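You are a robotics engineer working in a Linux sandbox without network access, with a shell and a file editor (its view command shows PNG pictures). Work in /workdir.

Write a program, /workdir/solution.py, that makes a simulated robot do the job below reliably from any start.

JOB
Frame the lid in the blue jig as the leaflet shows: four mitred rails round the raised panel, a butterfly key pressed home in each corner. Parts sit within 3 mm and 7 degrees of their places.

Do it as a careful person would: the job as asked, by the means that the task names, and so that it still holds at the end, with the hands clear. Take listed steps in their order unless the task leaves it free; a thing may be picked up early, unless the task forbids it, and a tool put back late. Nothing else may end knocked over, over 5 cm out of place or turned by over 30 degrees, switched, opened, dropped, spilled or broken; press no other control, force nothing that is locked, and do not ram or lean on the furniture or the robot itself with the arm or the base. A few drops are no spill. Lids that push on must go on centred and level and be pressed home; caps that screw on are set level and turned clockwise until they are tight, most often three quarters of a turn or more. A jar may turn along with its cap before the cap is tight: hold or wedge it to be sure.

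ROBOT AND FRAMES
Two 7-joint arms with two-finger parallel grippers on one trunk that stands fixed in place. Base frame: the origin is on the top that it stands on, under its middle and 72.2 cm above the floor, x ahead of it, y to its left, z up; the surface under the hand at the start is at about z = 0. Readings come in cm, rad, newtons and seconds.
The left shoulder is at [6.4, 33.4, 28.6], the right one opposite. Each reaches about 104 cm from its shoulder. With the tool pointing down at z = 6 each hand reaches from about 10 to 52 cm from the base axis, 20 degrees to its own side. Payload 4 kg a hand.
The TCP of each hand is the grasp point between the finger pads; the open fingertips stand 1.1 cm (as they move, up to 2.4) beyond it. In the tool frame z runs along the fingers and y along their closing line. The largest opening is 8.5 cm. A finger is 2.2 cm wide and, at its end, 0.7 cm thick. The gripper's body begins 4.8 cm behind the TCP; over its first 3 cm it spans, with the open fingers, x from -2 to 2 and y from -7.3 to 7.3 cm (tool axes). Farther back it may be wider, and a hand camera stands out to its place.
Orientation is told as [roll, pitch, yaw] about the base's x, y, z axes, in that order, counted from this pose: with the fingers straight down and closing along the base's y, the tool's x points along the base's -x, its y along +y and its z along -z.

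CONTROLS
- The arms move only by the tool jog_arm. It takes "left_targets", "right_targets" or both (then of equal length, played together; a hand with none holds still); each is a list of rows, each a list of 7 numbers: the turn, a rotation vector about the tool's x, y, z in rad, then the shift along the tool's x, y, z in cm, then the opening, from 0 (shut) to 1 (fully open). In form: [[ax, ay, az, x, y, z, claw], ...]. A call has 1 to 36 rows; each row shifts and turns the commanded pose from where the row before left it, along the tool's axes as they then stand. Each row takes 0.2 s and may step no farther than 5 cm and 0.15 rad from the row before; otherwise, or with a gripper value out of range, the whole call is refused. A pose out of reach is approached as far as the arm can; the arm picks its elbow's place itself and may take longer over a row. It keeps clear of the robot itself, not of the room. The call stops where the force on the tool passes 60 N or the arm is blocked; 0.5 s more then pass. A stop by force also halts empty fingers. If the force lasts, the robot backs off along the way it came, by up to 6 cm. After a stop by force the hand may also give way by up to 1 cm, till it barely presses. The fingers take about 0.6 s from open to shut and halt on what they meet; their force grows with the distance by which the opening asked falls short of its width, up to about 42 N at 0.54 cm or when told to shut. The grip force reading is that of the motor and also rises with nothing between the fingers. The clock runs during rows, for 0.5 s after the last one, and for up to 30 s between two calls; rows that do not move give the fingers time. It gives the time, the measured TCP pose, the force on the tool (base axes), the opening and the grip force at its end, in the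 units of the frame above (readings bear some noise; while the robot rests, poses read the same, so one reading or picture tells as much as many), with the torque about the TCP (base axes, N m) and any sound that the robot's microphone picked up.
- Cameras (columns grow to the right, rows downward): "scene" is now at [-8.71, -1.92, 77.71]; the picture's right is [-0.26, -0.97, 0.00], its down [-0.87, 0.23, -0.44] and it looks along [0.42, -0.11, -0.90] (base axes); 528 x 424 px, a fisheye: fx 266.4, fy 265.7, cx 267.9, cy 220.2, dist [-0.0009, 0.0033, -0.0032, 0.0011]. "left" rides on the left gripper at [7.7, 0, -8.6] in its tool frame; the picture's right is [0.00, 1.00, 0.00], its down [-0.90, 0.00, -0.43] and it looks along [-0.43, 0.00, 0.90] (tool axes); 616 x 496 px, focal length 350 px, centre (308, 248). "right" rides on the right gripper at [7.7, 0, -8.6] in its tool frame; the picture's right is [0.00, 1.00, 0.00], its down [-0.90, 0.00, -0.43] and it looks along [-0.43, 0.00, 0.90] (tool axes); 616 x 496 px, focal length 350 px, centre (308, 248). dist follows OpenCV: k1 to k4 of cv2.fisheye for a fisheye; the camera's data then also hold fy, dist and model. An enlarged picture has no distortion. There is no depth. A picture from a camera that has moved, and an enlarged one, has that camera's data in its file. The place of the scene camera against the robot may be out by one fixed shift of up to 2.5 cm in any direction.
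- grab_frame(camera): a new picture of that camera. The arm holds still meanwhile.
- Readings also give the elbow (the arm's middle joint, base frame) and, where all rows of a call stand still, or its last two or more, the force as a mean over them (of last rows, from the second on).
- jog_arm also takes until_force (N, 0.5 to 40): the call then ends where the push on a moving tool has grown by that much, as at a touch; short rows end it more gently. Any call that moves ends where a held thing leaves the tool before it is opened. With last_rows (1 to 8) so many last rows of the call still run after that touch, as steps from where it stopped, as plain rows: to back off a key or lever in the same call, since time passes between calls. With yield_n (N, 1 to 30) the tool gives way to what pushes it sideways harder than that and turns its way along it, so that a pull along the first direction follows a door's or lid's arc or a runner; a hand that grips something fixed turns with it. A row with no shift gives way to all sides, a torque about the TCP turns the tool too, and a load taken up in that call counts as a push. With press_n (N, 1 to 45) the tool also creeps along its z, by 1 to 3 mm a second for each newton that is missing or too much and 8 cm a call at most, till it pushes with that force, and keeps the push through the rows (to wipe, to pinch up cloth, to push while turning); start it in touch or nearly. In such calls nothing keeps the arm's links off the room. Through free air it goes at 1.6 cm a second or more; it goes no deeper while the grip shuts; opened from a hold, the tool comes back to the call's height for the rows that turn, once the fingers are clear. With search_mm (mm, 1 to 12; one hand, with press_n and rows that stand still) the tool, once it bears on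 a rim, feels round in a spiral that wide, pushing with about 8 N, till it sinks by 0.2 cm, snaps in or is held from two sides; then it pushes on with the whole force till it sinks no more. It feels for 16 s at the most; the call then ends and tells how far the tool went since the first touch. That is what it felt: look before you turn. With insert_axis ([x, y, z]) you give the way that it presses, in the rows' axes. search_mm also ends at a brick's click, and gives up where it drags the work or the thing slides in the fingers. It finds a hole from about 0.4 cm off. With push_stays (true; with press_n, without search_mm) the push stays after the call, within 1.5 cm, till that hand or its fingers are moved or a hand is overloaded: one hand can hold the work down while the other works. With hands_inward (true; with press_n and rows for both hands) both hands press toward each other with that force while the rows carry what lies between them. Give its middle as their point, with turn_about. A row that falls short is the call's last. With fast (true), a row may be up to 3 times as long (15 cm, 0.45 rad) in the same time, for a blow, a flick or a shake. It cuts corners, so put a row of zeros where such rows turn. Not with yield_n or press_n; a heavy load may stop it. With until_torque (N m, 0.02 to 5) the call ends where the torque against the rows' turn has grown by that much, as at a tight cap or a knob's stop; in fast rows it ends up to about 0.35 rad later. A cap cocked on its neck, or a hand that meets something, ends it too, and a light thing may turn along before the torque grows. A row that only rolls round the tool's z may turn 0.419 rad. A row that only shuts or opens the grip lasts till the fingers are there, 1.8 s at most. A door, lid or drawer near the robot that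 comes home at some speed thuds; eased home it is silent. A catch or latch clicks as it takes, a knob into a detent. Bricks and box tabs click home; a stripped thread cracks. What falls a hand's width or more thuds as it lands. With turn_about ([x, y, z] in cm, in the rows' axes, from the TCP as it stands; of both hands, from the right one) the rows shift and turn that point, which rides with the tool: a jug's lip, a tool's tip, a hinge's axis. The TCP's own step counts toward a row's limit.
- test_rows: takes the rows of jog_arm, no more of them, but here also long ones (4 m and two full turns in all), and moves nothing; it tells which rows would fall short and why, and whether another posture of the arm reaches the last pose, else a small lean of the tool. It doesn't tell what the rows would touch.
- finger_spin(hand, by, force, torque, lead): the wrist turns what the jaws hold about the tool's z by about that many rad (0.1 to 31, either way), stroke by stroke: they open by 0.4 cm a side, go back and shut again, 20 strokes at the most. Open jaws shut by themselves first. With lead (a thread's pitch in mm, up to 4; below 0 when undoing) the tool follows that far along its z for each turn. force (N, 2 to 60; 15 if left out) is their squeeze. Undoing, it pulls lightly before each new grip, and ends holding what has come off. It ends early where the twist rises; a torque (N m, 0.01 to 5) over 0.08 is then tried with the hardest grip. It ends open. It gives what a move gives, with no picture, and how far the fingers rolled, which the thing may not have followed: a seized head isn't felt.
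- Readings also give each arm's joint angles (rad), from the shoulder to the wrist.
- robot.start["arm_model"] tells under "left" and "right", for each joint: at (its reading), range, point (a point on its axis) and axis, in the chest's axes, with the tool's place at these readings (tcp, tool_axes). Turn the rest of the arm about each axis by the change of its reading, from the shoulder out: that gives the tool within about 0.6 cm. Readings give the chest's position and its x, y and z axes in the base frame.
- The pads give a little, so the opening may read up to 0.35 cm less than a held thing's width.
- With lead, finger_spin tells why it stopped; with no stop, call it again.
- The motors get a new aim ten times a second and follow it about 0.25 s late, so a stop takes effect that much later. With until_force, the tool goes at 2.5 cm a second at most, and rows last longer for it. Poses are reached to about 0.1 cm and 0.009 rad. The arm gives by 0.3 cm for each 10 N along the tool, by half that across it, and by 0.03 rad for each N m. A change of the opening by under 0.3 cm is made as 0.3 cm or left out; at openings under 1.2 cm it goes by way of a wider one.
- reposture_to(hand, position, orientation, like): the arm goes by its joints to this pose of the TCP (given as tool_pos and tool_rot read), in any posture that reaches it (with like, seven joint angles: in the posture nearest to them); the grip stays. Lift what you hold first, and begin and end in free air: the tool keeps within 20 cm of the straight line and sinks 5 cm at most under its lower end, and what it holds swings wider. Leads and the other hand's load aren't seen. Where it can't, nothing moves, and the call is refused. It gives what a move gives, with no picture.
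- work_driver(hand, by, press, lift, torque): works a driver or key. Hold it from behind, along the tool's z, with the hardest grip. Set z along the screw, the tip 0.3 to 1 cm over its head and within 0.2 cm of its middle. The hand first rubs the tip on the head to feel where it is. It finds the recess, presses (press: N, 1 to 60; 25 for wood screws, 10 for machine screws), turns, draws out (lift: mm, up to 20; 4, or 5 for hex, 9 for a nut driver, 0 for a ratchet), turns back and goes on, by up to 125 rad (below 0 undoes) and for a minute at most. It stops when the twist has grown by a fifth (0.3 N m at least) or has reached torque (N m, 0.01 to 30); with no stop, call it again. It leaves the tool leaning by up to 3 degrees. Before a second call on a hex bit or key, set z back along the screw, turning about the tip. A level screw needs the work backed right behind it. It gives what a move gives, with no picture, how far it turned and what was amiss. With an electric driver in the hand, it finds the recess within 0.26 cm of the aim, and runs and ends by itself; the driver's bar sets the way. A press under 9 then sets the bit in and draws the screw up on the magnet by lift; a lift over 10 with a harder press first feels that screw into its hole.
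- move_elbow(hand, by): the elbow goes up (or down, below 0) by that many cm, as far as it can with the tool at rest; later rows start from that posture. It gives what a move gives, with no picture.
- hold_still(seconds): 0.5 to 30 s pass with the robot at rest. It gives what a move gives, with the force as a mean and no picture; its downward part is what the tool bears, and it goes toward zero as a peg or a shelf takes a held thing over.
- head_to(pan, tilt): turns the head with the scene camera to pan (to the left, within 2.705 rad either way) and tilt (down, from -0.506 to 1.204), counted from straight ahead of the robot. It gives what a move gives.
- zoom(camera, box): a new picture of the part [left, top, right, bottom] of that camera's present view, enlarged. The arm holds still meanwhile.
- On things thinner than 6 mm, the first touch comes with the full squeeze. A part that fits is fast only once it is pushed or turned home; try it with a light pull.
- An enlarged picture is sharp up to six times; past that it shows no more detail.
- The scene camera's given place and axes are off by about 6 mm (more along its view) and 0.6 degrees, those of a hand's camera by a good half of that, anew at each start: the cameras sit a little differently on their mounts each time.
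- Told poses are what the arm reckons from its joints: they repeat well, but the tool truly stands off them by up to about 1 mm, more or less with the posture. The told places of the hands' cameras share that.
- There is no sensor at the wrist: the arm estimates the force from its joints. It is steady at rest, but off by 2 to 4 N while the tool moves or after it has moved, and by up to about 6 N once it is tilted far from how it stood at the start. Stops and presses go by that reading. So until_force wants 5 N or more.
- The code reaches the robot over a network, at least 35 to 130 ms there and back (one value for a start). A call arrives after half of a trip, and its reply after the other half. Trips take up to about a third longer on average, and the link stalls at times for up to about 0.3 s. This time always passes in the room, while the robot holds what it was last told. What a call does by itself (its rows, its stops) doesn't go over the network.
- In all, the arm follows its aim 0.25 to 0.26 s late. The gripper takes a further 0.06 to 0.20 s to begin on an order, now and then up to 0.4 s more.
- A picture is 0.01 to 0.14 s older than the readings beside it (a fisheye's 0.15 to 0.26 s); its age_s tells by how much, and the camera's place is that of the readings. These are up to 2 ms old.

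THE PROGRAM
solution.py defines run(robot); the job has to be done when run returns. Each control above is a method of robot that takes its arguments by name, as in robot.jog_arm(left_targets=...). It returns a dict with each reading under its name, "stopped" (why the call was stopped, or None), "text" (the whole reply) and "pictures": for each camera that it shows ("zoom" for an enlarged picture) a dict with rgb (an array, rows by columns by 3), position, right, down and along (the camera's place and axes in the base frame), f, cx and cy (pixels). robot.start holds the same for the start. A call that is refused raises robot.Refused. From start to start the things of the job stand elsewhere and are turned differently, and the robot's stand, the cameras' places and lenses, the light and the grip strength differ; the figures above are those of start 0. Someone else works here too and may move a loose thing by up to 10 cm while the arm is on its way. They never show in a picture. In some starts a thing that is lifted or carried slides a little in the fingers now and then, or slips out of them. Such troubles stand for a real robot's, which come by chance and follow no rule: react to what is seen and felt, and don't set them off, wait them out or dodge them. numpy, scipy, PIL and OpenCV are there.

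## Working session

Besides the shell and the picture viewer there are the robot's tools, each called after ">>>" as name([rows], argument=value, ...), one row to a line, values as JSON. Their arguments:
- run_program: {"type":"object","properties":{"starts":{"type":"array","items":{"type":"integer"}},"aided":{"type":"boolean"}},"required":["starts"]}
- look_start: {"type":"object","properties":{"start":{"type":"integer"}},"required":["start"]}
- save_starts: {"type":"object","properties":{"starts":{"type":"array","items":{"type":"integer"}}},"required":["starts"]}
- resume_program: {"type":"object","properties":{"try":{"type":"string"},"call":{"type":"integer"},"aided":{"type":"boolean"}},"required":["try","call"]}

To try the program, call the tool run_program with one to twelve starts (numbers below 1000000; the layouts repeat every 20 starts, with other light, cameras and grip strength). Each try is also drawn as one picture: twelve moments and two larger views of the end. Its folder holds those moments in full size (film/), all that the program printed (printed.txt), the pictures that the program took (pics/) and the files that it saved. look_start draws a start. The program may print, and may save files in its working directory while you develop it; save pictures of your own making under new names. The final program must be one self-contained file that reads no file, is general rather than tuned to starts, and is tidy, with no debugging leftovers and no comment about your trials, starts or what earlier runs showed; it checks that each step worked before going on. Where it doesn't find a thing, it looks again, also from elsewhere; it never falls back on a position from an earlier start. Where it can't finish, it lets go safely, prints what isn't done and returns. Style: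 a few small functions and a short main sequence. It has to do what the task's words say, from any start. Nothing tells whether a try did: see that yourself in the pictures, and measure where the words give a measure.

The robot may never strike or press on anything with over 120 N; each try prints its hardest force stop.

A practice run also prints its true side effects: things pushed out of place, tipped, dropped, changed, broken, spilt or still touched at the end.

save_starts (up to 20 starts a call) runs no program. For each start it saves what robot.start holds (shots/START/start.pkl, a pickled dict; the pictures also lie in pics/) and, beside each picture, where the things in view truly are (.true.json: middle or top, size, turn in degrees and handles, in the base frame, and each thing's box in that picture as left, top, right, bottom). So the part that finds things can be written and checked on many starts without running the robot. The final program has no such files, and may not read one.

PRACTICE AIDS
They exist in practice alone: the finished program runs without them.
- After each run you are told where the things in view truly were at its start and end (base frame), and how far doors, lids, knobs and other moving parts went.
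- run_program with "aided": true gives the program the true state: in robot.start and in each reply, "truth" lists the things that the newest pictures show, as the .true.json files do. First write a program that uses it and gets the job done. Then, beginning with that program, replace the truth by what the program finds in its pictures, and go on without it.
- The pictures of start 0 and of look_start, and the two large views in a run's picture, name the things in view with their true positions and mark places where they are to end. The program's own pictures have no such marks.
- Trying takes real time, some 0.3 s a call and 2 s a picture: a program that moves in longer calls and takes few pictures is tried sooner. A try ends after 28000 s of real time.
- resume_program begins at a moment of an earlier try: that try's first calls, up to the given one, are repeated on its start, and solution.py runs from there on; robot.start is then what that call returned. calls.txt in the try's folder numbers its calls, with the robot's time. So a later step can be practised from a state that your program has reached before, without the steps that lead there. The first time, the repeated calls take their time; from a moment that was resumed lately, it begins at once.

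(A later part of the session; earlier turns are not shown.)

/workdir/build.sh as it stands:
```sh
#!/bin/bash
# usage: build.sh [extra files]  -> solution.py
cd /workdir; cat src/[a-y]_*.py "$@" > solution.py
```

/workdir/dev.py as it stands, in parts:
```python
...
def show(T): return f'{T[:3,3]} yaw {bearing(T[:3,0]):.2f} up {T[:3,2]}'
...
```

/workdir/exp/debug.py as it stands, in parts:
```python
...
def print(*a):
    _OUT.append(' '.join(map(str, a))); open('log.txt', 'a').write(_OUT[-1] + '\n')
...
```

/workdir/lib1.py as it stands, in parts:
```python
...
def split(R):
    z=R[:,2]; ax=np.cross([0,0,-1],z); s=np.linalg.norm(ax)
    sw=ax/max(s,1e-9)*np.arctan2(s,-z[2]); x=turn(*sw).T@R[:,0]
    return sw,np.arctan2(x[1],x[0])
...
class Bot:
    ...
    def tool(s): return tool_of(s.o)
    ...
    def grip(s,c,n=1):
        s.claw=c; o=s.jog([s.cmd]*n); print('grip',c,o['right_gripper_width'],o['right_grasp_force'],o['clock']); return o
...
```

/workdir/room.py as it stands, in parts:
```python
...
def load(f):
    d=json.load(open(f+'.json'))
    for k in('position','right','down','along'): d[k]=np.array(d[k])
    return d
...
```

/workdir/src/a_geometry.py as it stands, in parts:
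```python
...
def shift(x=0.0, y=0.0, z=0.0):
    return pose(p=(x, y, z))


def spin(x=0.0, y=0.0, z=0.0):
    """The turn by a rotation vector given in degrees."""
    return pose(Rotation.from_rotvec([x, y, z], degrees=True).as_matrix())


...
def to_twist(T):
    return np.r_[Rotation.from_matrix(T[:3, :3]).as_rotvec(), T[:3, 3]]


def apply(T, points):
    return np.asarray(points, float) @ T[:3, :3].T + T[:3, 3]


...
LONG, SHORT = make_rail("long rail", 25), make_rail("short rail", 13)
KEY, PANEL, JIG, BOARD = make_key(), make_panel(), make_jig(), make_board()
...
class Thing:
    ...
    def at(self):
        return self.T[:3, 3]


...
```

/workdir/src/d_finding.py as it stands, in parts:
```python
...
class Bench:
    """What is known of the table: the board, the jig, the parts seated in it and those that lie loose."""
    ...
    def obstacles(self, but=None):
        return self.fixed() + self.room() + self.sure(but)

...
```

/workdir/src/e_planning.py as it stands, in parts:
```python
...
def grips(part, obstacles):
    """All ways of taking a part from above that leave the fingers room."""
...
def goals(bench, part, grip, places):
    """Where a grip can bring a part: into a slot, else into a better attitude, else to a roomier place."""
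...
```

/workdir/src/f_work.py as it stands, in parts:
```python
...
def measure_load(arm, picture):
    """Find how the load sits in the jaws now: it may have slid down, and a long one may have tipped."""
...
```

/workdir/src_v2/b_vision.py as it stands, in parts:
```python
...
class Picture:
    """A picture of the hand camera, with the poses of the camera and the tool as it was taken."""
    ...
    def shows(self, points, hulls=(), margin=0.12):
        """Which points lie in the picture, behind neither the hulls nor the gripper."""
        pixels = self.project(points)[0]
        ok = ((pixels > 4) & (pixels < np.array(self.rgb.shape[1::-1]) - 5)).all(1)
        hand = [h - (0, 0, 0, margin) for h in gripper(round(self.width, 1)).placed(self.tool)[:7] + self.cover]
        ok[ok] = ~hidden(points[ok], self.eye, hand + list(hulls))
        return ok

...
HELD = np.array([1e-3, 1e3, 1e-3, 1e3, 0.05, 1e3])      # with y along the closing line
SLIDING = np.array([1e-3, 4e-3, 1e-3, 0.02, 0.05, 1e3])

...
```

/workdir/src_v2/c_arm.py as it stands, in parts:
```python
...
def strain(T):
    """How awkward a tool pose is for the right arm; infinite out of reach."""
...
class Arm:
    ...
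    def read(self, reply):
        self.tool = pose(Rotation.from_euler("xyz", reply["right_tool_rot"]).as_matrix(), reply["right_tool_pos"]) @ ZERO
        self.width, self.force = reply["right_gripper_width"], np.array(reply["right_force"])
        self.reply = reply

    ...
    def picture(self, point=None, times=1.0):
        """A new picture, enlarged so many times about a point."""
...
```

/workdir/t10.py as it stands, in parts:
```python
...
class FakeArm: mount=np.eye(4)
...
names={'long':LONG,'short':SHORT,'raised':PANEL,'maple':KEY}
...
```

```bash
cd /workdir; cat src/e_planning.py
```

```text
# ---------------------------------------------------------------- choosing a grip

Grip = collections.namedtuple("Grip", "cost tool width opening up across offset pitch")     # tool: its pose in the part's frame
PITCHES = (0, 10, -10, 20, -20, 32, -32, 45, -45)
STUB = 4.5                                         # how near its end a part is held to be turned over
STEEP = 70                                         # how steeply it then hangs as its far end comes down


def overturned(part):
    return part.shape is not KEY and bool(part.T[2, 2] < -0.7)


def near_end(part):
    return part.shape.half[0] - STUB - 0.8


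def holds(part, up):
    """The closing axis, the width, the fingertips' height over the middle and the cost of each way to hold a part."""
    shape = part.shape
    if shape is not KEY and up == 1:
        return [(2, 2 * shape.half[2], 0.2, 0)]
    if shape is PANEL and up == 2 and not overturned(part):
        return [(1, 5.7, -0.95, 0), (1, 4.3, 0.5, 8)]
    low = 0.25 - shape.half[up]
    levels = [(0.15, 0)] if shape is KEY and up == 2 else [(low, 0), (0.0, 6)]
    return [(axis, 2 * shape.half[axis], *level) for axis in range(3) if axis != up and shape.half[axis] < 3 for level in levels]


def stations(part):
    """Where along a part to hold it, and at what cost. Off its middle toward the camera, that sees its end."""
    best, step, counts = {LONG: (4, 1, (-4, -2, -1, 0, 1, 2)), SHORT: (0, 1, range(-2, 3)),
                          PANEL: (1.5, 1, (-4, -2, -1, 0, 1, 2)), KEY: (0, 0.4, range(-3, 4))}[part.shape]
    return [(best + step * n, n * n / 4) for n in counts] + [(near_end(part), -10)] * overturned(part)


def grips(part, obstacles):
    """All ways of taking a part from above that leave the fingers room."""
    up = np.abs(part.T[2, :3]).argmax()
    z = np.eye(3)[up] * np.sign(part.T[2, up])
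    for hold, side, (offset, off_centre), pitch in itertools.product(holds(part, up), (1, -1), stations(part), PITCHES):
        across, width, level, cost = hold
        y = np.eye(3)[across] * side
        tips = shift(offset, 0, level + 1.1 * abs(np.sin(np.radians(pitch))))
        tool = pose(np.c_[np.cross(y, z), y, z]) @ tips @ facing(0, pitch) @ shift(z=-tip_depth(width))
        cost += strain(part.T @ tool) + off_centre + (pitch / 10) ** 2 * (up == 2 and offset != near_end(part))
        for extra, penalty in ((1.6, 0), (1.0, 0.3), (0.6, 1.5)) if cost < np.inf else ():
            hands = (Thing(gripper(round(w, 1)), part.T @ tool) for w in (width + extra, width))
            if all(gap(hand, obstacles) > 0.1 for hand in hands):
                yield Grip(cost + penalty, tool, width, width + extra, up, across, offset, pitch)
                break


def parking_places(bench, part, azimuth):
    """The best few places on the board for a part that lies along an azimuth, each with its cost."""
    spots = apply(bench.board.T, grid(np.arange(-36, 37, 3), np.arange(-12, 13, 3), [1.2]))
    others = solids([thing for thing in bench.fixed()[1:] + bench.room() + bench.loose if thing is not part])
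    along = [spots + apply(spin(z=azimuth), (x, 0, 0)) for x in np.linspace(-1, 1, 7) * part.shape.half[0]]
    room = np.min([clearance(points, others) for points in along], 0) - part.shape.half[1]
    overhang = np.max([clearance(points - (0, 0, 1.8), solids([bench.board])) for points in along], 0).clip(0)
    awkward = abs(norm((spots - SHOULDER)[:, :2], axis=1) - 48) + 2 * (30 - norm(spots, axis=1)).clip(0)
    costs = (norm(spots - part.at, axis=1) + awkward + 10 * overhang) / 10 + (6 - room).clip(0) + 10 * (1 - room).clip(0)
    return [(costs[i], shift(*spots[i]) @ spin(z=azimuth)) for i in np.argsort(costs)[:4]]


def turns(part, grip):
    """Tool poses in a parking place that bring a part nearer to standing as it should, each with its cost."""
    yield 60, facing(0, grip.pitch)
    if part.shape is KEY and 2 not in (grip.up, grip.across) and grip.pitch < -15:
        yield 20, facing(0, 62)
    if part.shape is not KEY and grip.across == 2:
        yield 20, spin(x=-42 * grip.tool[2, 1]) @ facing(0, grip.pitch)
    if overturned(part) and grip.offset == near_end(part) and grip.pitch < -30:
        yield 20, shift(0.85 * part.shape.half[0]) @ facing(0, grip.pitch + 180 - STEEP)


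def goals(bench, part, grip, places):
    """Where a grip can bring a part: into a slot, else into a better attitude, else to a roomier place."""
    standing = grip.up == 2 and grip.across == (part.shape is not KEY)
    for i, alike in itertools.product(bench.free_slots(part.shape) if standing else (), part.shape.alike):
        goal = bench.place(part.shape, i) @ alike
        if (goal @ grip.tool)[2, 2] < 0:
            yield 0, goal, i
    for cost, turn in turns(part, grip):
        turned = lowered(part.shape, turn @ inv(pose(grip.tool[:3, :3])), [])
        yield from ((cost + extra, shift(z=-1.2) @ place @ turned, None) for extra, place in places)


def plan(bench, part):
    """The best grip on a part, the pose to bring it to, and the slot's number if that is one; no grip where none fits."""
    obstacles = bench.obstacles(part)
    places = [place for azimuth in range(0, 360, 30) for place in parking_places(bench, part, azimuth)]
    chance = np.random.default_rng(len(bench.tried))
    whim = 3 * max(0, bench.tries(part) - 1)       # try something else where it went wrong before
    options = [(grip.cost + cost + strain(goal @ grip.tool) + whim * chance.random(), grip, goal, slot)
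               for grip in sorted(grips(part, obstacles), key=lambda grip: grip.cost)[:60]
               for cost, goal, slot in goals(bench, part, grip, places)]
    for cost, grip, goal, slot in sorted(options, key=lambda option: option[0]):
        if slot is None:
            goal = lowered(part.shape, goal, solids(bench.fixed()))
        raised = shift(z=0 if slot is None else WAY_IN[part.shape][-1][2, 3] + 0.2)
        hand = Thing(gripper(round(grip.width + 0.6, 1)), raised @ goal @ grip.tool)
        if cost < np.inf and gap(hand, obstacles) > 0.1:
            return grip, goal, slot
    return None, None, None


def way_out(bench, part):
    """The short slide that gives a part the most room."""
    others, chance = [thing for thing in bench.obstacles(part) if thing is not bench.board], np.random.default_rng(len(bench.tried))
    room = lambda slide: sum(gap(Thing(part.shape, shift(*f * slide[:2], 0.8) @ part.T), others) for f in (0.2, 0.5, 1))
    slides = [apply(spin(z=angle), (3, 0, 0)) for angle in range(0, 360, 30)]
    return shift(*max(slides, key=lambda slide: room(slide) + 0.1 * chance.random()))
```

```bash
cd /workdir; cat src/f_work.py
```

```text
# ---------------------------------------------------------------- picking and placing

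ROUNDS = 70
ABOUT_TIPS = shift(y=1.8) @ spin(z=6) @ shift(y=-1.8)
CORNER_FIRST = shift(8.85, 2.85, -1.4) @ spin(-3.5, 2.5) @ shift(-8.85, -2.85, 1.4)
WAY_IN = {LONG: [shift(0, -1.5, 1.4) @ ABOUT_TIPS, shift(0, -1.5, 0.25) @ ABOUT_TIPS, shift(0, -0.25, 0.2), shift(0, 0.15, 0.15)],
          SHORT: [shift(0, 0.35, 2.2), shift(0, 0.35, 1.25), shift(0, -0.13, 1.25), shift(0, -0.13, 0.25), shift(0, 0.1, 0.15)],
          PANEL: [shift(-0.25, -0.25, 2.3) @ CORNER_FIRST, shift(-0.25, -0.25, 1.5) @ CORNER_FIRST,
                  shift(0.1, 0.1, 1.5) @ CORNER_FIRST, shift(0.04, 0.04, 1.5)],
          KEY: [shift(z=1.35), shift(z=0.15)]}


def close_up(arm, thing):
    return arm.picture(thing.at, 2.5 if thing.shape is KEY else 1)


def pick(arm, bench, part, grip):
    """Take a part, after a last look at whether it still lies there, and note how it sits in the jaws."""
    shape = part.shape
    arm.set_opening(grip.opening)
    if not bench.travel(shift(z=3.5) @ part.T @ grip.tool):
        raise Failed(f"the {shape.name} is out of reach")
    picture = close_up(arm, part)
    T, quality = fit(shape, part.T, [picture], (0.4, 0.2, 0.1), FLAT)
    note("pick", picture, [Thing(shape, T)], quality, apart(T, part.T))
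    bench.loose.remove(part)
    if quality < 0.35 or (T[2, 2] > 0.7 and 0 < face_shown(shape, T, [picture]) < 0.4):
        raise Failed(f"the {shape.name} has moved")
    arm.move(T @ grip.tool @ shift(z=-2.5))
    if not arm.move(T @ grip.tool, 0.5, until_force=10):
        raise Failed(f"the fingers met something beside the {shape.name}")
    arm.set_opening(0)
    note("grip", None, [], arm.width, grip.width, arm.reply["right_grasp_force"], np.array(arm.reply["right_joint angles"]))
    if abs(arm.width - grip.width) > 0.4:
        raise Failed(f"the {shape.name} wasn't gripped")
    held = inv(grip.tool)
    held[[0, 2], 3] = (inv(arm.tool) @ T)[[0, 2], 3]
    if shape is KEY:
        picture = close_up(arm, part)
        T, quality = fit(KEY, arm.tool @ held, [picture], (0.3, 0.15, 0.08), NUDGED)
        note("held", picture, [Thing(shape, T)], quality, to_twist(inv(arm.tool) @ T @ inv(held)))
        held = inv(arm.tool) @ T
    arm.load = Thing(shape, held)


def measure_load(arm, picture):
    """Find how the load sits in the jaws now: it may have slid down, and a long one may have tipped."""
    shape, picture.cover, expected = arm.load.shape, [], arm.tool @ arm.load.T
    tips, axes = arm.tool @ shift(z=1.8), facing(bearing(arm.tool[:3, 1]) + 90)
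    slack, tilts = (SLIDING, [0]) if shape is KEY else (HELD, [0, -6, 6, -14, 14, -24, 24])
    guesses = [shift(z=-drop) @ tips @ spin(y=tilt) @ inv(tips) @ expected for drop, tilt in grid([0, 0.4, 0.8], tilts)]
    T, quality = best_fit(shape, [fit(shape, G, [picture], (0.4, 0.2, 0.1), slack, axes=axes) for G in guesses], [picture])
    note("load", picture, [Thing(shape, T)], quality, to_twist(inv(arm.tool) @ T @ inv(arm.load.T)))
    if quality < 0.3:
        raise Failed(f"the {shape.name} can't be made out in the jaws")
    arm.load.T, picture.cover = inv(arm.tool) @ T, shape.placed(T)


def measure_place(bench, shape, slot, picture):
    """The pose of a slot as a picture shows it, or None if it isn't where it was."""
    if shape is KEY:
        place, quality = fit(POCKET, bench.place(shape, slot), [picture], (0.25, 0.12, 0.06), NUDGED)
        note("place", picture, [Thing(POCKET, place)], quality, to_twist(inv(bench.place(shape, slot)) @ place))
    else:
        T, quality = fit(JIG, bench.jig.T, [picture], (0.5, 0.25, 0.12), NUDGED, solids(bench.fixed()[2:]))
        place = T @ SLOTS[shape][slot]
        note("place", picture, [Thing(JIG, T)], quality, to_twist(inv(bench.place(shape, slot)) @ place))
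    return place if quality > 0.4 else None


def check_load(arm):
    if arm.width < 0.8 or "left the tool" in (arm.reply["stopped"] or ""):
        raise Failed(f"the {arm.load.shape.name} slipped out")


def carry(arm, bench, T):
    """Bring the load to a pose, and look at it there."""
    arrived = bench.travel(T @ inv(arm.load.T))
    check_load(arm)
    if not arrived:
        raise Failed(f"the {arm.load.shape.name} didn't arrive")
    picture = close_up(arm, Thing(arm.load.shape, shift(z=-1.5) @ T))
    measure_load(arm, picture)
    return picture


def seat(arm, bench, goal, slot):
    """Line the load up over its slot, lead it in and let go. Returns the slot's pose."""
    shape, way = arm.load.shape, WAY_IN[arm.load.shape]
    arm.load.T = arm.load.T @ inv(goal) @ bench.place(shape, slot)
    for _ in range(2):
        place = measure_place(bench, shape, slot, carry(arm, bench, bench.place(shape, slot) @ shift(z=2.2) @ way[0]))
        if place is not None:
            break
        bench.survey()
    else:
        raise Failed(f"the place of the {shape.name} wasn't seen")
    tool = lambda step: place @ step @ inv(arm.load.T)
    above = lambda: apply(arm.tool, arm.load.at)[2] - place[2, 3]
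    arm.move(tool(way[0]), 0.5, until_force=10)
    check_load(arm)
    measure_load(arm, close_up(arm, arm.held(arm.tool)[0]))
    for step in way:
        done = arm.move(tool(step), 0.25, until_force=8)
        note("step", None, [], done, to_twist(inv(place) @ arm.tool @ arm.load.T), arm.force)
        check_load(arm)
    if not done and shape in (PANEL, KEY):
        arm.follow([arm.aim] * 3, press_n=12, search_mm=3)
        note("search", None, [], to_twist(inv(place) @ arm.tool @ arm.load.T), arm.force)
    arm.move(shift(z=-0.45 - above()) @ arm.aim, 0.15, until_force=6)
    fingers = gap(Thing(gripper(round(arm.width, 1)), arm.tool), bench.fixed())
    note("floor", None, [], to_twist(inv(place) @ arm.tool @ arm.load.T), arm.force, fingers)
    if above() > 0.35 and not (shape is PANEL and fingers < 0.2):
        raise Failed(f"the {shape.name} didn't go in")
    let_go(arm)
    return place


def touch(arm, bench, point, force):
    """Press on a point with the shut fingers. Returns the tool's pose at which they were expected to meet it."""
    arm.set_opening(0)
    tools = [shift(*point) @ facing(azimuth, pitch) @ shift(z=-tip_depth(0)) for azimuth, pitch in grid(range(0, 360, 30), (0, 10, 20))]
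    T = min(tools, key=lambda T: strain(T) + 20 * (1 + T[2, 2]) + apart(T, arm.aim)[1] / 90 + 50 * (arm.gap(T, bench.room()) < 0.5))
    T = shift(z=point[2] - gap(Thing(gripper(0), T), [])) @ T
    if not bench.travel(shift(z=2) @ T):
        raise Failed("a place to press on is out of reach")
    if not arm.move(shift(z=-0.7) @ T, 0.25, until_force=6):
        arm.follow([arm.aim] * 6, press_n=force)
    arm.aim = arm.tool
    return T


def press(arm, bench, shape, place):
    """Press a part home. Returns whether its top stands where it should."""
    T = touch(arm, bench, place[:3, 3] + (0, 0, shape.half[2]), 35 if shape is KEY else 15)
    proud = arm.tool[2, 3] - T[2, 3]
    note("press", None, [], proud, arm.force)
    arm.move(shift(z=3) @ T)
    return -0.7 < proud < 0.28


def drag(arm, bench, part):
    """Draw a part that can't be gripped into the open, with the fingertips on its top."""
    slide = way_out(bench, part)
    touch(arm, bench, np.r_[part.at[:2], height(part.at[None], solids([part]))], 8)
    arm.move(slide @ arm.aim, 0.3, press_n=8)
    note("drag", None, [], slide[:2, 3], arm.force)
    arm.move(shift(z=4) @ arm.tool)
    bench.loose.clear()


def looks_seated(arm, bench, shape, slot):
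    arm.set_opening(FULL)
    arm.move(shift(z=5) @ arm.aim)
    return bench.sits(shape, slot, [arm.picture()])


def let_go(arm):
    arm.set_opening(arm.width + 1.0)
    arm.load = None
    arm.move(arm.aim @ shift(z=-3), 1)


def lay_down(arm):
    """Lead the jaws back and down in an arc: a load that stands on its far end swivels in them till it lies flat."""
    lean, azimuth = lean_and_azimuth(arm.aim)
    pads, length = shift(z=tip_depth(arm.width) - 0.8), 2 * arm.load.shape.half[0] - STUB
    arc = lambda angle: length * np.array([-1.25 * np.cos(np.radians(angle)), 0, np.sin(np.radians(angle))])
    start = shift(*(arm.aim @ pads)[:3, 3]) @ spin(z=azimuth)
    arm.follow([start @ shift(*arc(STEEP * f) - arc(STEEP)) @ facing(0, 20 + f * (norm(lean) - 20)) @ inv(pads)
                for f in np.linspace(1, 0.2, 36)])
    note("laid", None, [], arm.tool[:3, 3], arm.force, arm.width)
    arm.move(shift(z=-6) @ arm.aim, 0.25, until_force=10)
    note("laid", None, [], arm.tool[:3, 3], arm.force, arm.width)


def park(arm, bench, goal):
    """Set the load down on the board."""
    carry(arm, bench, shift(z=2.5) @ goal)
    arm.move(shift(z=-0.5) @ goal @ inv(arm.load.T), 0.25, until_force=6)
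    note("park", None, [], to_twist(inv(goal) @ arm.tool @ arm.load.T), arm.force)
    bench.loose += arm.held(arm.tool)
    if arm.load.shape is not KEY and abs(goal[2, 0]) > 0.8:
        lay_down(arm)
        bench.loose.clear()
    let_go(arm)


def make_safe(arm, bench):
    """After a trouble: set down what is still held, and get the fingers clear."""
    if arm.load and arm.width > 0.8:
        part = arm.held(arm.tool)[0]
        place = parking_places(bench, part, bearing(part.T[:3, 0]))[0][1]
        goal = shift(*place[:3, 3] - part.at) @ part.T
        bench.travel(shift(z=2) @ lowered(part.shape, goal, solids(bench.fixed())) @ inv(arm.load.T))
        arm.move(shift(z=-4) @ arm.aim, 0.25, until_force=6)
    let_go(arm)


def fit_one(arm, bench, shape):
    """Bring one part of a kind into the jig, or at least one step nearer to it."""
    parts = [thing for thing in bench.loose if thing.shape is shape]
    in_the_way = lambda thing: shape is not KEY and gap(thing, [Thing(JIG, shift(z=2) @ bench.jig.T)]) < 0
    part, slot = bench.examine(max(parts, key=lambda thing: thing.quality + 0.4 * in_the_way(thing) - 0.15 * bench.tries(thing)))
    if part is None:
        return
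    if slot is None:
        grip, goal, slot = plan(bench, part)
        if grip is None:
            return drag(arm, bench, part)
        note("plan", None, [], grip[2:], slot)
        pick(arm, bench, part, grip)
        if slot is None:
            return park(arm, bench, goal)
        place = seat(arm, bench, goal, slot)
    else:
        place = bench.place(shape, slot)
    if not (press(arm, bench, shape, place) if shape in (PANEL, KEY) else looks_seated(arm, bench, shape, slot)):
        raise Failed(f"the {shape.name} doesn't sit right")
    bench.seated.append((shape, slot))


def advance(arm, bench):
    """Take the next step. Returns whether the lid has been seen to be complete."""
    arm.set_opening(FULL)
    shape = bench.next_shape()
    if shape is None:
        bench.inspect()
        return bench.next_shape() is None
    if any(thing.shape is shape for thing in bench.loose):
        fit_one(arm, bench, shape)
    else:
        bench.survey()
    return False


def work(robot, arm, bench):
    """Go on step by step; after a step that failed, look at everything anew."""
    for _ in range(ROUNDS):
        try:
            if advance(arm, bench):
                return True
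        except (Failed, robot.Refused) as trouble:
            print("Trying again:", trouble)
            make_safe(arm, bench)
            bench.loose.clear()
    return False


def run(robot):
    arm = Arm(robot)
    bench = Bench(arm)
    try:
        fold_left_arm(robot)
        if work(robot, arm, bench):
            print("The lid is framed.")
            return
    except (Failed, robot.Refused) as trouble:
        print("Stopped:", trouble)
    let_go(arm)
    arm.move(shift(z=8) @ arm.aim)
    missing = [shape.name for shape in SLOTS for _ in bench.free_slots(shape)]
    print("Not done:", ", ".join(missing) or "the last look at the frame")
```

```bash
cd /workdir; ls runs | tail -40 | tr '\n' ' '; echo; cat exp/debug.py; cat t10.py
```

```text
011_start0 011_start2 012_start2 013_start2 014_start2 015_start2 016_start2 017_start0 017_start17 017_start2 018_start0 018_start1 018_start2 019_start1 020_start1 021_start1 021_start19 021_start3 021_start6 022_start13 022_start16 022_start19 022_start3 022_start7 022_start8 023_start13 024_start13 025_start13 026_start11 026_start14 026_start5 026_start9 027_start5 027_start9 028_start5 029_start1 029_start14 030_start10 030_start17 030_start2 


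import pickle, time
import builtins
_OUT = []
def print(*a):
    _OUT.append(' '.join(map(str, a))); open('log.txt', 'a').write(_OUT[-1] + '\n')
_LOG, _T0 = [], time.time()
np.set_printoptions(precision=3, suppress=True, linewidth=220)
def _fmt(v):
    if isinstance(v, Thing):
        tr = [t for t in _TRUTH if v.shape.name.split()[0] in t['name']]
        t = min(tr, key=lambda t: norm(v.at - t['centre'])) if tr else None
        return f"TRUE d={(v.at - t['centre']).round(2)} tilt {t['tilt']}" if t else ''
    if isinstance(v, (float, np.floating)): return f'{v:.2f}'
    if isinstance(v, tuple): return '(' + ' '.join(map(_fmt, v)) + ')'
    if isinstance(v, np.ndarray) and v.shape == (6,): return f'r{np.degrees(v[:3]).round(2)} t{v[3:].round(3)}'
    if isinstance(v, np.ndarray): return str(v.round(2))
    return str(v).replace('\n', ' | ')
def note(tag, picture, things, *values):
    print(f'{_CALLS[0]:3d} {tag:6}', *map(_fmt, values))
    if picture is not None:
        im = np.clip(picture.rgb[..., ::-1], 0, 255).astype(np.uint8)
        im = cv2.resize(im, None, fx=1.5, fy=1.5, interpolation=cv2.INTER_CUBIC)
        for i, t in enumerate(things):
            for u, v in (outline_in(picture, t.shape, t.T)[1] + .5) * 1.5 - .5:
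                cv2.circle(im, (int(round(u * 8)), int(round(v * 8))), 6, (0, 255, 0), -1, cv2.LINE_AA, 3)
        cv2.putText(im, f'{_CALLS[0]} {tag}', (8, 30), 0, 1, (0, 255, 255), 2)
        cv2.imwrite(f'n{_CALLS[0]:03d}_{len(_LOG):03d}{tag}.jpg', im, [1, 88])
        _LOG.append(dict(tag=tag, call=_CALLS[0], things=[(t.shape.name, t.T) for t in things], id=picture.id))
_CALLS, _TRUTH, _PICS, _SPENT = [0], [], [], collections.Counter()
class _Spy:
    def __init__(self, robot): self._r = robot; self.start = robot.start; self.Refused = robot.Refused; _TRUTH[:] = robot.start.get('truth', [])
    def __getattr__(self, name):
        def call(**k):
            t0 = time.time(); r = getattr(self._r, name)(**k); _CALLS[0] += 1; _SPENT[name] += time.time() - t0
            if r.get('truth') and r.get('pictures'): _TRUTH[:] = r['truth']
            extra = [k for k in r if 'leant' in k or 'sound' in k or 'heard' in k]
            if extra: print(f'{_CALLS[0]:3d} !!', {k: r[k] for k in extra})
            if r.get('stopped') and 'as much as was asked' not in r['stopped'] and 'sank' not in r['stopped']: print(f'{_CALLS[0]:3d} stopped:', r['stopped'][:150])
            for line in r.get('text', '').split('\n'):
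                if ('out of reach' in line and name != 'move_elbow') or 'sound' in line.lower() or 'thud' in line or 'click' in line: print(f'{_CALLS[0]:3d} !!', line.replace('right hand out of reach, approached as far as the arm can', 'reach').replace(' (1 is at the shoulder)', '')[:130], r['right_joint angles'])
            return r
        return call
_picture = Arm.picture
def _spy_picture(self, *a, **k):
    p = _picture(self, *a, **k); C = p.told; p.id = len(_PICS)
    _PICS.append(dict(jpg=cv2.imencode('.png', p.rgb.astype(np.uint8))[1], f=p.f, cx=p.centre[0] + .5, cy=p.centre[1] + .5, right=C[:3, 0], down=C[:3, 1], along=C[:3, 2], position=C[:3, 3], tool=p.tool, width=p.width, mount=self.mount, tag=str(_CALLS[0]), truth=list(_TRUTH), load=self.load and (self.load.shape.name, self.load.T.copy())))
    return p
Arm.picture = _spy_picture
_run = run
def run(robot):
    try: _run(_Spy(robot))
    finally:
        pickle.dump(dict(pics=_PICS, log=_LOG), open('data.pkl', 'wb')); print('calls', _CALLS[0], 'pics', len(_PICS), 'real s', round(time.time() - _T0), 'cpu', round(time.process_time()), {k: round(v) for k, v in _SPENT.items()})
        builtins.print('\n'.join([l[:110] for l in _OUT if any(k in l for k in ('TROUBLE', 'Trying again', 'Not done', 'Stopped:', 'framed', 'real s'))][-14:]), 'reach:', sum('!!' in l for l in _OUT), 'surveys:', sum(' jig ' in l for l in _OUT))
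from dev import *
import re
# plan offline for every part of every layout, from the table of true poses
class FakeArm: mount=np.eye(4)
txt=open('view/tab.txt').read().split('== ')[1:]
names={'long':LONG,'short':SHORT,'raised':PANEL,'maple':KEY}
for block in txt:
    L=block.strip().split('\n'); s=int(L[0].split()[0])
    if len(sys.argv)>1 and str(s) not in sys.argv[1:]: continue
    b=Bench(FakeArm())
    for l in L[1:]:
        m=re.match(r'\s*(\w+).*?\[(.*?)\] \[.*?\] (\S+) (\S+)',l); at=np.array(eval(m[2])); yaw=float(m[3]); tilt=float(m[4])
        if m[1]=='blue': b.jig=Thing(JIG,shift(*at[:2],3.2)@spin(z=yaw))
        elif m[1]=='lid': b.board=Thing(BOARD,shift(*at[:2],1.2)@spin(z=yaw))
        elif m[1] in names and tilt==0: b.loose.append(Thing(names[m[1]],shift(*at)@spin(z=yaw)))
    out=[];t0=time.time()
    for shape in SLOTS:
        for part in [t for t in b.loose if t.shape is shape]:
            try:
                g,goal,slot=plan(b,part); off=apply(g.tool,(0,0,tip_depth(g.width)))
                out.append(f'{shape.name[0]}({g.pitch},{norm(off[:2]):.0f},{slot})')
            except Failed: out.append(shape.name[0]+'(FAIL)'); slot=None
            b.loose.remove(part); b.seated.append((shape,slot if slot is not None else b.free_slots(shape)[0]))
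        b.seated+= [(shape,i) for i in b.free_slots(shape)]
    print(s,' '.join(out),round(time.time()-t0))
```

```bash
cd /workdir; for d in runs/02[0-9]* runs/030*; do f=$(find $d -name log.txt | head -1); [ -n "$f" ] && grep -h -E " (plan|load|exam) " $f | head -0; done; f=$(find runs/030_start10 -name log.txt); grep -E "plan|load" $f | cut -c1-200 | head -40
```

```text
 26 plan   (3.60 5.20 2 1 4 0) 0
 53 plan   (3.60 5.20 2 1 4 0) 0
 61 load   0.91 r[0.   0.04 0.02] t[-0.021  0.073  0.005]
 63 load   0.89 r[ 0.   -0.35  0.01] t[ 0.023 -0.001 -0.065]
 78 plan   (3.60 5.20 2 1 7.20 -32) None
 87 load   0.91 r[0.01 1.19 0.  ] t[-0.057  0.038  0.297]
107 plan   (3.60 5.20 2 1 2 10) 1
116 load   0.94 r[-0.01  0.13  0.06] t[0.185 0.042 0.017]
134 plan   (3.60 5.20 2 1 0 0) 1
142 load   0.93 r[ 0.   -0.01 -0.01] t[ 0.011  0.058 -0.069]
160 plan   (3.60 5.20 2 1 0 0) 1
168 load   0.88 r[ 0.   -0.08  0.05] t[ 1.145  0.048 -0.019]
170 load   0.89 r[ 0.   -0.08  0.04] t[ 0.039 -0.004 -0.009]
197 plan   (3.60 5.20 2 1 0 0) 1
205 load   0.92 r[-0.   -0.03  0.06] t[-0.014  0.035 -0.017]
207 load   0.92 r[-0.   -0.33  0.04] t[ 0.016  0.018 -0.018]
222 plan   (3.60 5.20 2 1 1 -10) 1
250 plan   (3.60 5.20 2 1 0 -10) 1
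278 plan   (3.60 5.20 2 1 0 -10) 1
287 load   0.86 r[0.   1.43 0.  ] t[-0.091 -0.113  0.441]
289 load   0.86 r[0.01 0.03 0.04] t[ 0.005 -0.009 -0.004]
305 plan   (3.60 5.20 2 1 -1 0) None
313 load   0.89 r[ 0.    0.25 -0.  ] t[-0.109  0.063  0.004]
321 plan   (3.60 5.20 2 1 0 0) None
329 load   0.89 r[ 0.    0.14 -0.  ] t[-0.02   0.083 -0.031]
337 plan   (3.60 5.20 2 1 0 0) None
345 load   0.85 r[-0.    0.06  0.05] t[-0.029  0.101 -0.01 ]
353 plan   (3.60 5.20 2 1 1 0) None
362 load   0.82 r[ 0.    0.33 -0.06] t[-0.119  0.084 -0.058]
371 plan   (3.60 5.20 2 1 -1 0) None
380 load   0.84 r[-0.    0.1   0.05] t[-0.092  0.077 -0.011]
388 plan   (3.60 5.20 2 1 1 0) None
396 load   0.90 r[0.   0.39 0.04] t[0.079 0.073 0.012]
404 plan   (3.60 5.20 2 1 0 0) None
413 load   0.88 r[0.   0.39 0.02] t[-0.049  0.074 -0.014]
421 plan   (3.60 5.20 2 1 0 0) None
430 load   0.87 r[0.   0.12 0.04] t[ 0.017 -0.111 -0.031]
438 plan   (3.60 5.20 2 1 -1 0) None
446 load   0.87 r[ 0.    0.69 -0.03] t[ 0.05   0.073 -0.035]
454 plan   (3.60 5.20 2 1 0 0) None
```

```bash
cd /workdir; python - <<'E'
import glob,re
for f in sorted(glob.glob('runs/0[12][0-9]*/**/log.txt',recursive=True))[-32:]:
    cur=None
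    for l in open(f):
        m=re.match(r'\s*(\d+) plan\s+\((.*?)\)',l)
        if m: cur=m[2]
        m=re.match(r'\s*(\d+) load\s+(\S+) r\[(.*?)\] t\[(.*?)\]',l)
        if m and cur and (cur.startswith('3.6') or cur.startswith('5.7')):
            r=[float(v) for v in m[3].split()]; t=[float(v) for v in m[4].split()]
            if abs(t[0])>0.2 or abs(t[2])>0.25 or abs(r[1])>2: print(f.split('/')[1],m[1],cur,m[2],r,t)
E
```

```text
018_start0 161 5.70 7.30 2 1 0 0.81 [0.01, 2.78, 0.15] [-0.066, 0.112, 0.075]
018_start2 59 3.60 5.20 2 1 0 0.89 [-0.01, 2.74, -0.06] [0.078, -0.066, -0.015]
021_start1 131 3.60 5.20 2 1 -10 0.90 [0.01, 0.86, 0.03] [0.073, 0.078, 0.347]
021_start3 140 5.70 7.30 2 1 0 0.78 [-0.03, 0.5, 0.35] [-0.041, 0.009, -0.272]
022_start16 34 3.60 5.20 2 1 0 0.94 [0.0, 3.5, 0.0] [-0.1, 0.022, -0.019]
022_start16 87 3.60 5.20 2 1 -10 0.91 [0.01, 4.07, 0.06] [0.023, -0.057, 0.132]
022_start16 163 5.70 7.30 2 1 0 0.83 [-0.0, 5.54, -0.05] [-0.144, 0.053, 0.439]
022_start3 161 5.70 7.30 2 1 0 0.79 [0.0, 0.04, -0.03] [0.012, -0.013, -0.268]
022_start7 59 3.60 5.20 2 1 0 0.94 [-0.0, 10.78, 0.03] [-0.197, -0.156, -0.052]
022_start8 34 3.60 5.20 2 1 0 0.96 [0.0, 4.69, -0.0] [-0.002, 0.051, 0.042]
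022_start8 130 3.60 5.20 2 1 0 0.90 [-0.01, 0.8, -0.06] [-0.223, -0.027, -0.094]
026_start11 84 3.60 5.20 2 1 0 0.89 [-0.0, 0.43, -0.05] [0.065, -0.119, -0.3]
026_start11 109 3.60 5.20 2 1 0 0.91 [0.0, -2.91, 0.08] [0.147, -0.007, 0.45]
026_start5 212 3.60 5.20 2 1 0 0.93 [-0.02, 3.55, -0.09] [-0.041, 0.055, 0.02]
026_start9 86 3.60 5.20 2 1 0 0.91 [0.0, -5.2, -0.02] [0.199, -0.001, -0.177]
026_start9 122 3.60 5.20 2 1 0 0.92 [0.0, -3.63, -0.04] [0.148, 0.016, -0.083]
026_start9 195 3.60 5.20 2 1 0 0.91 [-0.0, 0.22, 0.08] [-0.228, 0.123, -0.066]
027_start5 35 3.60 5.20 2 1 7.20 -45 0.89 [0.0, 0.13, 0.0] [0.23, 0.02, -0.057]
027_start5 64 3.60 5.20 2 1 7.20 -32 0.96 [0.03, 0.2, 0.0] [-0.216, 0.006, 0.341]
027_start9 64 3.60 5.20 2 1 7.20 -45 0.94 [-0.0, 0.29, -0.0] [0.245, -0.006, -0.056]
027_start9 164 3.60 5.20 2 1 0 -32 0.88 [0.02, -0.42, 0.03] [-0.205, 0.151, 0.053]
027_start9 220 3.60 5.20 2 1 1.20 -45 0.94 [0.0, 0.45, 0.0] [0.203, 0.043, -0.047]
028_start5 62 5.70 6.70 2 1 3.55 -45 0.62 [0.01, -3.85, -0.0] [0.086, 0.019, -0.276]
029_start14 117 3.60 5.20 2 1 4 0 0.61 [-0.0, 0.18, -0.0] [0.297, -0.014, -0.014]
```

```bash
cd /workdir; cat dev.py; cat > t19.py <<'E'
from dev import *
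import pickle,glob
def pic(d):
    data=dict(d); data['rgb']=cv2.imdecode(d['jpg'],1)
    return Picture(data,d['tool'],d['width'],d['mount'])
class A: pass
for run in sys.argv[1:]:
    D=pickle.load(open(glob.glob(f'runs/{run}/**/data.pkl',recursive=True)[0],'rb'))
    for e in D['log']:
        d=D['pics'][e['id']]
        if e['tag']!='load' or d['load'][0]!='long rail': continue
        p=pic(d); a=A(); a.tool=d['tool']; a.load=Thing(LONG,d['load'][1].copy())
        seen=p.shows(apply(a.tool@a.load.T,LONG.face.points)).mean()
        measure_load(a,p)
        print(run,e['call'],'off',a.load.T[0,3].round(1),'seen',round(seen,2),to_twist(a.load.T@inv(d['load'][1])).round(2))
E
./build.sh; python t19.py 030_start10 | head -12
```

```text
import glob,pickle,sys,time
for f in sorted(glob.glob('/workdir/src/[a-y]_*.py')): exec(compile(open(f).read(),f,'exec'))
np.set_printoptions(precision=3,suppress=True,linewidth=200)
def loadpics(f):
    D=pickle.load(open(f,'rb')); P=[]
    for d in D['pics']:
        if "jpg" in d: d["rgb"]=cv2.imdecode(d["jpg"],1)
        p=Picture(d,d['tool'],d['width'],d.get('mount',np.eye(4))); p.tag=d['tag']; P.append(p)
    return D,P
def draw(p,items,k=1,crop=None,hulls=()):
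    im=np.clip(p.rgb[...,::-1]*min(2,130/p.rgb.mean()),0,255).astype(np.uint8)
    x0=y0=0
    if crop is not None:
        c=p.project(np.array([crop[0]]))[0][0]; r=crop[1]; x0,y0=int(c[0]-r),int(c[1]-r)
        im=cv2.warpAffine(im,np.array([[1,0,-x0],[0,1,-y0]],float),(2*r,2*r))
    im=cv2.resize(im,None,fx=k,fy=k,interpolation=cv2.INTER_CUBIC)
    for i,(s,T) in enumerate(items):
        for u,v in (outline_in(p,s,T,hulls)[1]-[x0,y0]+.5)*k-.5:
            if 0<=u<im.shape[1]-1 and 0<=v<im.shape[0]-1: im[int(round(v)),int(round(u))]=[(0,255,0),(255,0,255),(0,255,255),(255,255,0),(0,0,255)][i%5]
    return im
def sheet(ims,cols,name='a'):
    H=max(i.shape[0] for i in ims); W=max(i.shape[1] for i in ims)
    ims=[np.pad(i,((0,H-i.shape[0]),(0,W-i.shape[1]),(0,0))) for i in ims]
    while len(ims)%cols: ims.append(ims[0]*0)
    cv2.imwrite(f'/workdir/view/{name}.png',np.vstack([np.hstack(ims[r:r+cols]) for r in range(0,len(ims),cols)]))
def show(T): return f'{T[:3,3]} yaw {bearing(T[:3,0]):.2f} up {T[:3,2]}'
def note(*a): pass
030_start10 61 off -4.0 seen 0.5 [ 0.    0.    0.   -0.02  0.07  0.01]
030_start10 63 off -4.0 seen 0.5 [ 0.   -0.01  0.    0.02 -0.   -0.06]
030_start10 87 off -6.1 seen 1.0 [ 0.    0.02  0.   -0.06  0.04  0.3 ]
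030_start10 116 off -1.7 seen 0.5 [-0.    0.    0.    0.19  0.04  0.02]
030_start10 142 off 0.0 seen 0.0 [ 0.   -0.   -0.    0.01  0.06 -0.07]
030_start10 168 off 1.2 seen 0.0 [ 0.   -0.    0.    1.14  0.05 -0.02]
030_start10 170 off 1.2 seen 0.0 [ 0.   -0.    0.    0.04 -0.   -0.01]
030_start10 205 off -0.0 seen 0.0 [-0.   -0.    0.   -0.01  0.03 -0.02]
030_start10 207 off -0.0 seen 0.0 [-0.   -0.01  0.    0.02  0.02 -0.02]
```

```bash
cd /workdir; python - <<'E'
import re
def sub(f,a,b):
    s=open(f).read(); assert s.count(a)==1,(f,a); open(f,'w').write(s.replace(a,b))
sub('src/b_vision.py','''SLIDING = np.array''','''TIPPING = np.array([1e-3, 1e3, 1e-3, 0.02, 0.05, 1e3])
SLIDING = np.array''')
sub('src/f_work.py','''    slack, tilts = (SLIDING, [0]) if shape is KEY else (HELD, [0, -6, 6, -14, 14, -24, 24])
''','''    end_shows = shape.face and picture.shows(apply(expected, shape.face.points)).mean() > 0.25
    slack, tilts = (SLIDING, [0]) if shape is KEY else (HELD if end_shows else TIPPING, [0, -6, 6, -14, 14, -24, 24])
''')
sub('src/e_planning.py','''               for grip in sorted(grips(part, obstacles), key=lambda grip: grip.cost)[:60]
               for cost, goal, slot in goals(bench, part, grip, places)]
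''','''               for rank, grip in enumerate(sorted(grips(part, obstacles), key=lambda grip: grip.cost))
               for cost, goal, slot in goals(bench, part, grip, places if rank < 60 else [])]
''')
E
python t19.py 030_start10 | head -8; sed -i 's/off=apply(g.tool.*$/off=0/; s/{norm(off\[:2\]):.0f}/{g.offset}/' t10.py; time python t10.py
```

```text
030_start10 61 off -4.0 seen 0.5 [ 0.    0.    0.   -0.02  0.07  0.01]
030_start10 63 off -4.0 seen 0.5 [ 0.   -0.01  0.    0.02 -0.   -0.06]
030_start10 87 off -6.1 seen 1.0 [ 0.    0.02  0.   -0.06  0.04  0.3 ]
030_start10 116 off -1.7 seen 0.5 [-0.    0.    0.    0.19  0.04  0.02]
030_start10 142 off -0.0 seen 0.0 [-0.    0.    0.   -0.02  0.06 -0.08]
030_start10 168 off -0.0 seen 0.0 [ 0.   -0.    0.   -0.01  0.05 -0.02]
030_start10 170 off 1.1 seen 0.0 [ 0.   -0.    0.   -0.03 -0.   -0.01]
030_start10 205 off -0.0 seen 0.0 [-0.   -0.    0.   -0.04  0.03 -0.02]
0 l(0,4,0) l(0,4,1) s(-45,2,None) p(0,1.5,0) k(0,0.0,2) k(0,0.0,3) k(0,0.0,0) 6
1 l(-10,4,0) l(-10,4,None) s(-10,1,0) s(0,0,1) p(0,1.5,0) k(0,0.0,0) k(0,0.0,1) k(0,0.0,2) 7
2 l(0,4,0) l(0,4,1) s(-10,1,0) s(0,0,1) p(0,1.5,0) k(0,0.0,0) k(0,0.0,1) k(0,0.0,2) k(0,0.0,3) 8
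3 l(0,4,0) l(0,4,1) s(0,1,1) p(0,1.5,0) k(0,0.0,0) k(0,0.0,1) k(0,0.0,3) k(-10,0.0,2) 7
4 l(0,4,0) l(0,4,1) s(-10,1,0) s(0,0,1) p(0,1.5,0) k(0,0.0,0) k(0,0.0,1) k(0,0.0,2) k(0,0.0,3) 8
5 l(0,4,0) l(0,4,1) s(-10,1,1) s(0,0,0) p(0,1.5,0) k(0,0.0,0) k(0,0.0,1) k(0,0.0,3) k(0,0.0,2) 8
6 l(0,4,0) l(0,4,1) s(-10,1,1) s(0,1,0) k(0,0.0,0) k(0,0.0,1) k(0,0.0,3) 6
7 l(0,4,0) l(0,4,1) s(-10,1,0) p(0,1.5,0) k(0,0.0,0) k(0,0.0,1) 5
8 l(0,4,1) l(0,4,0) s(-45,2,None) p(0,1.5,0) k(0,0.0,0) k(0,0.0,1) k(0,0.0,2) k(-10,0.0,3) 7
9 l(0,4,0) l(0,4,1) s(0,0,0) p(0,1.5,0) k(0,0.0,0) k(0,0.0,1) k(0,0.0,2) 6
10 l(0,4,0) l(0,4,1) s(-10,1,1) s(0,0,0) p(0,1.5,0) k(0,0.0,0) k(0,0.0,1) k(0,0.0,3) k(0,0.0,2) 8
11 l(0,4,0) l(0,4,1) s(0,1,0) p(0,1.5,0) k(0,-0.4,0) k(0,0.0,1) k(10,0.0,2) k(0,0.0,3) 7
12 l(0,4,0) l(0,4,1) s(-45,2,None) s(0,0,1) p(0,1.5,0) k(0,0.0,0) k(0,0.0,1) k(0,0.0,2) k(0,0.0,3) 8
13 l(0,4,1) l(0,4,0) s(-45,2,None) p(0,1.5,0) k(0,0.0,1) k(0,0.0,2) k(0,0.0,3) k(0,0.0,0) 7
14 l(0,4,0) l(0,4,1) s(-10,1,0) s(0,0,1) p(0,1.5,0) k(0,0.0,0) k(0,0.0,1) k(0,0.0,2) 7
15 l(0,4,0) l(0,4,1) s(-10,1,0) s(0,0,1) p(0,1.5,0) k(0,0.0,0) k(0,0.0,1) k(0,0.0,2) k(0,0.0,3) 8
16 l(0,4,0) l(0,4,1) s(-10,1,0) p(0,1.5,0) k(0,0.0,0) k(0,0.0,1) k(0,0.0,2) 6
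17 l(0,4,0) l(0,4,1) s(-10,0,0) k(0,0.0,0) k(0,0.0,1) k(0,0.0,2) 4
18 l(0,4,0) l(0,4,1) s(0,1,0) s(0,0,1) p(0,1.5,0) k(0,0.0,0) k(0,0.0,1) k(0,0.0,2) 7
19 l(0,6,0) l(0,4,1) s(-45,2,None) k(0,0.0,0) k(0,0.0,1) k(0,0.0,2) 4
real	2m12.838s
user	2m9.919s
sys	0m0.084s
```

```bash
cd /workdir; grep -A14 "^== 0 \|^== 0$" view/tab.txt | head -16; grep -A14 "^== 8" view/tab.txt | head -14;  cat > t20.py <<'E'
exec(open('t10.py').read().split('for block in txt')[0])
def bench(s):
    for block in txt:
        L=block.strip().split('\n')
        if int(L[0].split()[0])!=s: continue
        b=Bench(FakeArm())
        for l in L[1:]:
            m=re.match(r'\s*(\w+).*?\[(.*?)\] \[.*?\] (\S+) (\S+)',l); at=np.array(eval(m[2])); yaw=float(m[3]); tilt=float(m[4])
            if m[1]=='blue': b.jig=Thing(JIG,shift(*at[:2],3.2)@spin(z=yaw))
            elif m[1]=='lid': b.board=Thing(BOARD,shift(*at[:2],1.2)@spin(z=yaw))
            elif m[1] in names and tilt==0: b.loose.append(Thing(names[m[1]],shift(*at)@spin(z=yaw)))
        return b
if __name__=='__main__':
  for s in (0,8):
    b=bench(s); b.seated=[(LONG,0),(LONG,1)]; b.loose=[t for t in b.loose if t.shape is not LONG]
    part=[t for t in b.loose if t.shape is SHORT][0]; print(s,show(part.T),show(b.jig.T))
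    G=sorted(grips(part,b.obstacles(part)),key=lambda g:g.cost); print(len(G))
    for g in G[:10]: print(round(g.cost,1),g[2:],[(slot,round(strain(goal@g.tool),1)) for c,goal,slot in goals(b,part,g,[])])
E
python t20.py
```

```text
== 0 [53.41, -9.67, 26.09] [36.16, -53.96, 36.57] [-0.258, 1.119] [0.01, -0.01, 28.57] 349.5 (496, 616, 3)
   blue framing jig [37.4, -26.5, 2.7] [30.0, 18.0, 2.9] -148.0 0 
   long mitred rail [27.2, -12.5, 2.1] [25.0, 3.6, 1.8] -131.0 0 
   short mitred rai [8.3, -7.4, 2.1] [13.0, 3.6, 1.8] 45.0 0 
   long mitred rail [17.7, -8.2, 2.1] [25.0, 3.6, 1.8] 45.0 0 
   short mitred rai [27.2, 10.3, 1.8] [13.0, 3.6, 1.8] -26.0 21 
   raised pine pane [50.9, -44.6, 2.6] [17.7, 5.7, 2.8] 45.0 0 
   maple butterfly  [54.2, -49.0, 2.4] [2.4, 1.4, 2.4] -2.0 0 
   maple butterfly  [44.4, -55.9, 1.2] [2.4, 1.4, 2.4] -117.0 0 
   maple butterfly  [65.5, -58.5, 0.7] [2.4, 1.4, 2.4] 11.0 90 
   maple butterfly  [69.0, -52.5, 2.4] [2.4, 1.4, 2.4] 177.0 0 
   framed lid leafl [58.7, -6.4, 13.3] [42.0, 19.3, 26.5] -45.0 0 
   lid parts board  [39.2, -25.8, 0.6] [80.0, 32.0, 1.2] -45.0 0 
== 1 [54.31, -2.39, 28.57] [46.53, -48.0, 26.09] [0.016, 1.168] [0.0, 0.0, 28.59] 349.5 (496, 616, 3)
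   blue framing jig [33.6, -31.5, 2.7] [30.0, 18.0, 2.9] -45.0 0 
== 8 [37.56, -0.87, 25.88] [43.19, -45.5, 35.78] [-0.4, 0.791] [0.0, -0.03, 28.57] 349.5 (496, 616, 3)
   blue framing jig [37.1, -27.9, 2.7] [30.0, 18.0, 2.9] -45.0 0 
   long mitred rail [23.4, -12.4, 2.1] [25.0, 3.6, 1.8] -142.0 0 
   short mitred rai [8.3, -7.4, 2.1] [13.0, 3.6, 1.8] 45.0 0 
   long mitred rail [17.7, -8.2, 2.1] [25.0, 3.6, 1.8] 45.0 0 
   short mitred rai [23.1, 13.6, 2.0] [13.0, 3.6, 1.8] 3.0 18 
   raised pine pane [50.9, -44.6, 2.6] [17.7, 5.7, 2.8] 45.0 0 
   maple butterfly  [59.0, -57.4, 2.4] [2.4, 1.4, 2.4] 10.0 0 
   maple butterfly  [59.9, -63.7, 1.2] [2.4, 1.4, 2.4] 47.0 0 
   maple butterfly  [69.0, -50.4, 2.4] [2.4, 1.4, 2.4] 18.0 0 
   maple butterfly  [58.9, -45.2, 2.4] [2.4, 1.4, 2.4] 116.0 0 
   framed lid leafl [58.7, -6.4, 13.3] [42.0, 19.3, 26.5] -45.0 0 
   lid parts board  [39.2, -25.8, 0.6] [80.0, 32.0, 1.2] -45.0 0 
== 9 [54.27, -3.37, 28.19] [43.75, -56.53, 35.16] [-0.508, 0.768] [-0.01, -0.02, 28.59] 349.5 (496, 616, 3)
0 [ 8.3 -7.4  2.1] yaw 45.00 up [0. 0. 1.] [ 37.4 -26.5   3.2] yaw -148.00 up [0. 0. 1.]
4
21.2 (np.float64(3.6), np.float64(5.2), np.int64(2), 1, 2, -45) [(0, np.float64(0.0)), (1, inf)]
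23.5 (np.float64(3.6), np.float64(5.2), np.int64(2), 1, -2, 45) [(0, np.float64(0.6)), (1, inf)]
27.2 (np.float64(3.6), np.float64(5.2), np.int64(2), 1, 2, -45) [(0, np.float64(0.0)), (1, inf)]
29.5 (np.float64(3.6), np.float64(5.2), np.int64(2), 1, -2, 45) [(0, np.float64(0.6)), (1, inf)]
8 [ 8.3 -7.4  2.1] yaw 45.00 up [0. 0. 1.] [ 37.1 -27.9   3.2] yaw -45.00 up [0. 0. 1.]
4
21.2 (np.float64(3.6), np.float64(5.2), np.int64(2), 1, 2, -45) [(0, np.float64(0.0)), (1, inf)]
23.5 (np.float64(3.6), np.float64(5.2), np.int64(2), 1, -2, 45) [(0, inf), (1, inf)]
27.2 (np.float64(3.6), np.float64(5.2), np.int64(2), 1, 2, -45) [(0, np.float64(0.0)), (1, inf)]
29.5 (np.float64(3.6), np.float64(5.2), np.int64(2), 1, -2, 45) [(0, inf), (1, inf)]
```

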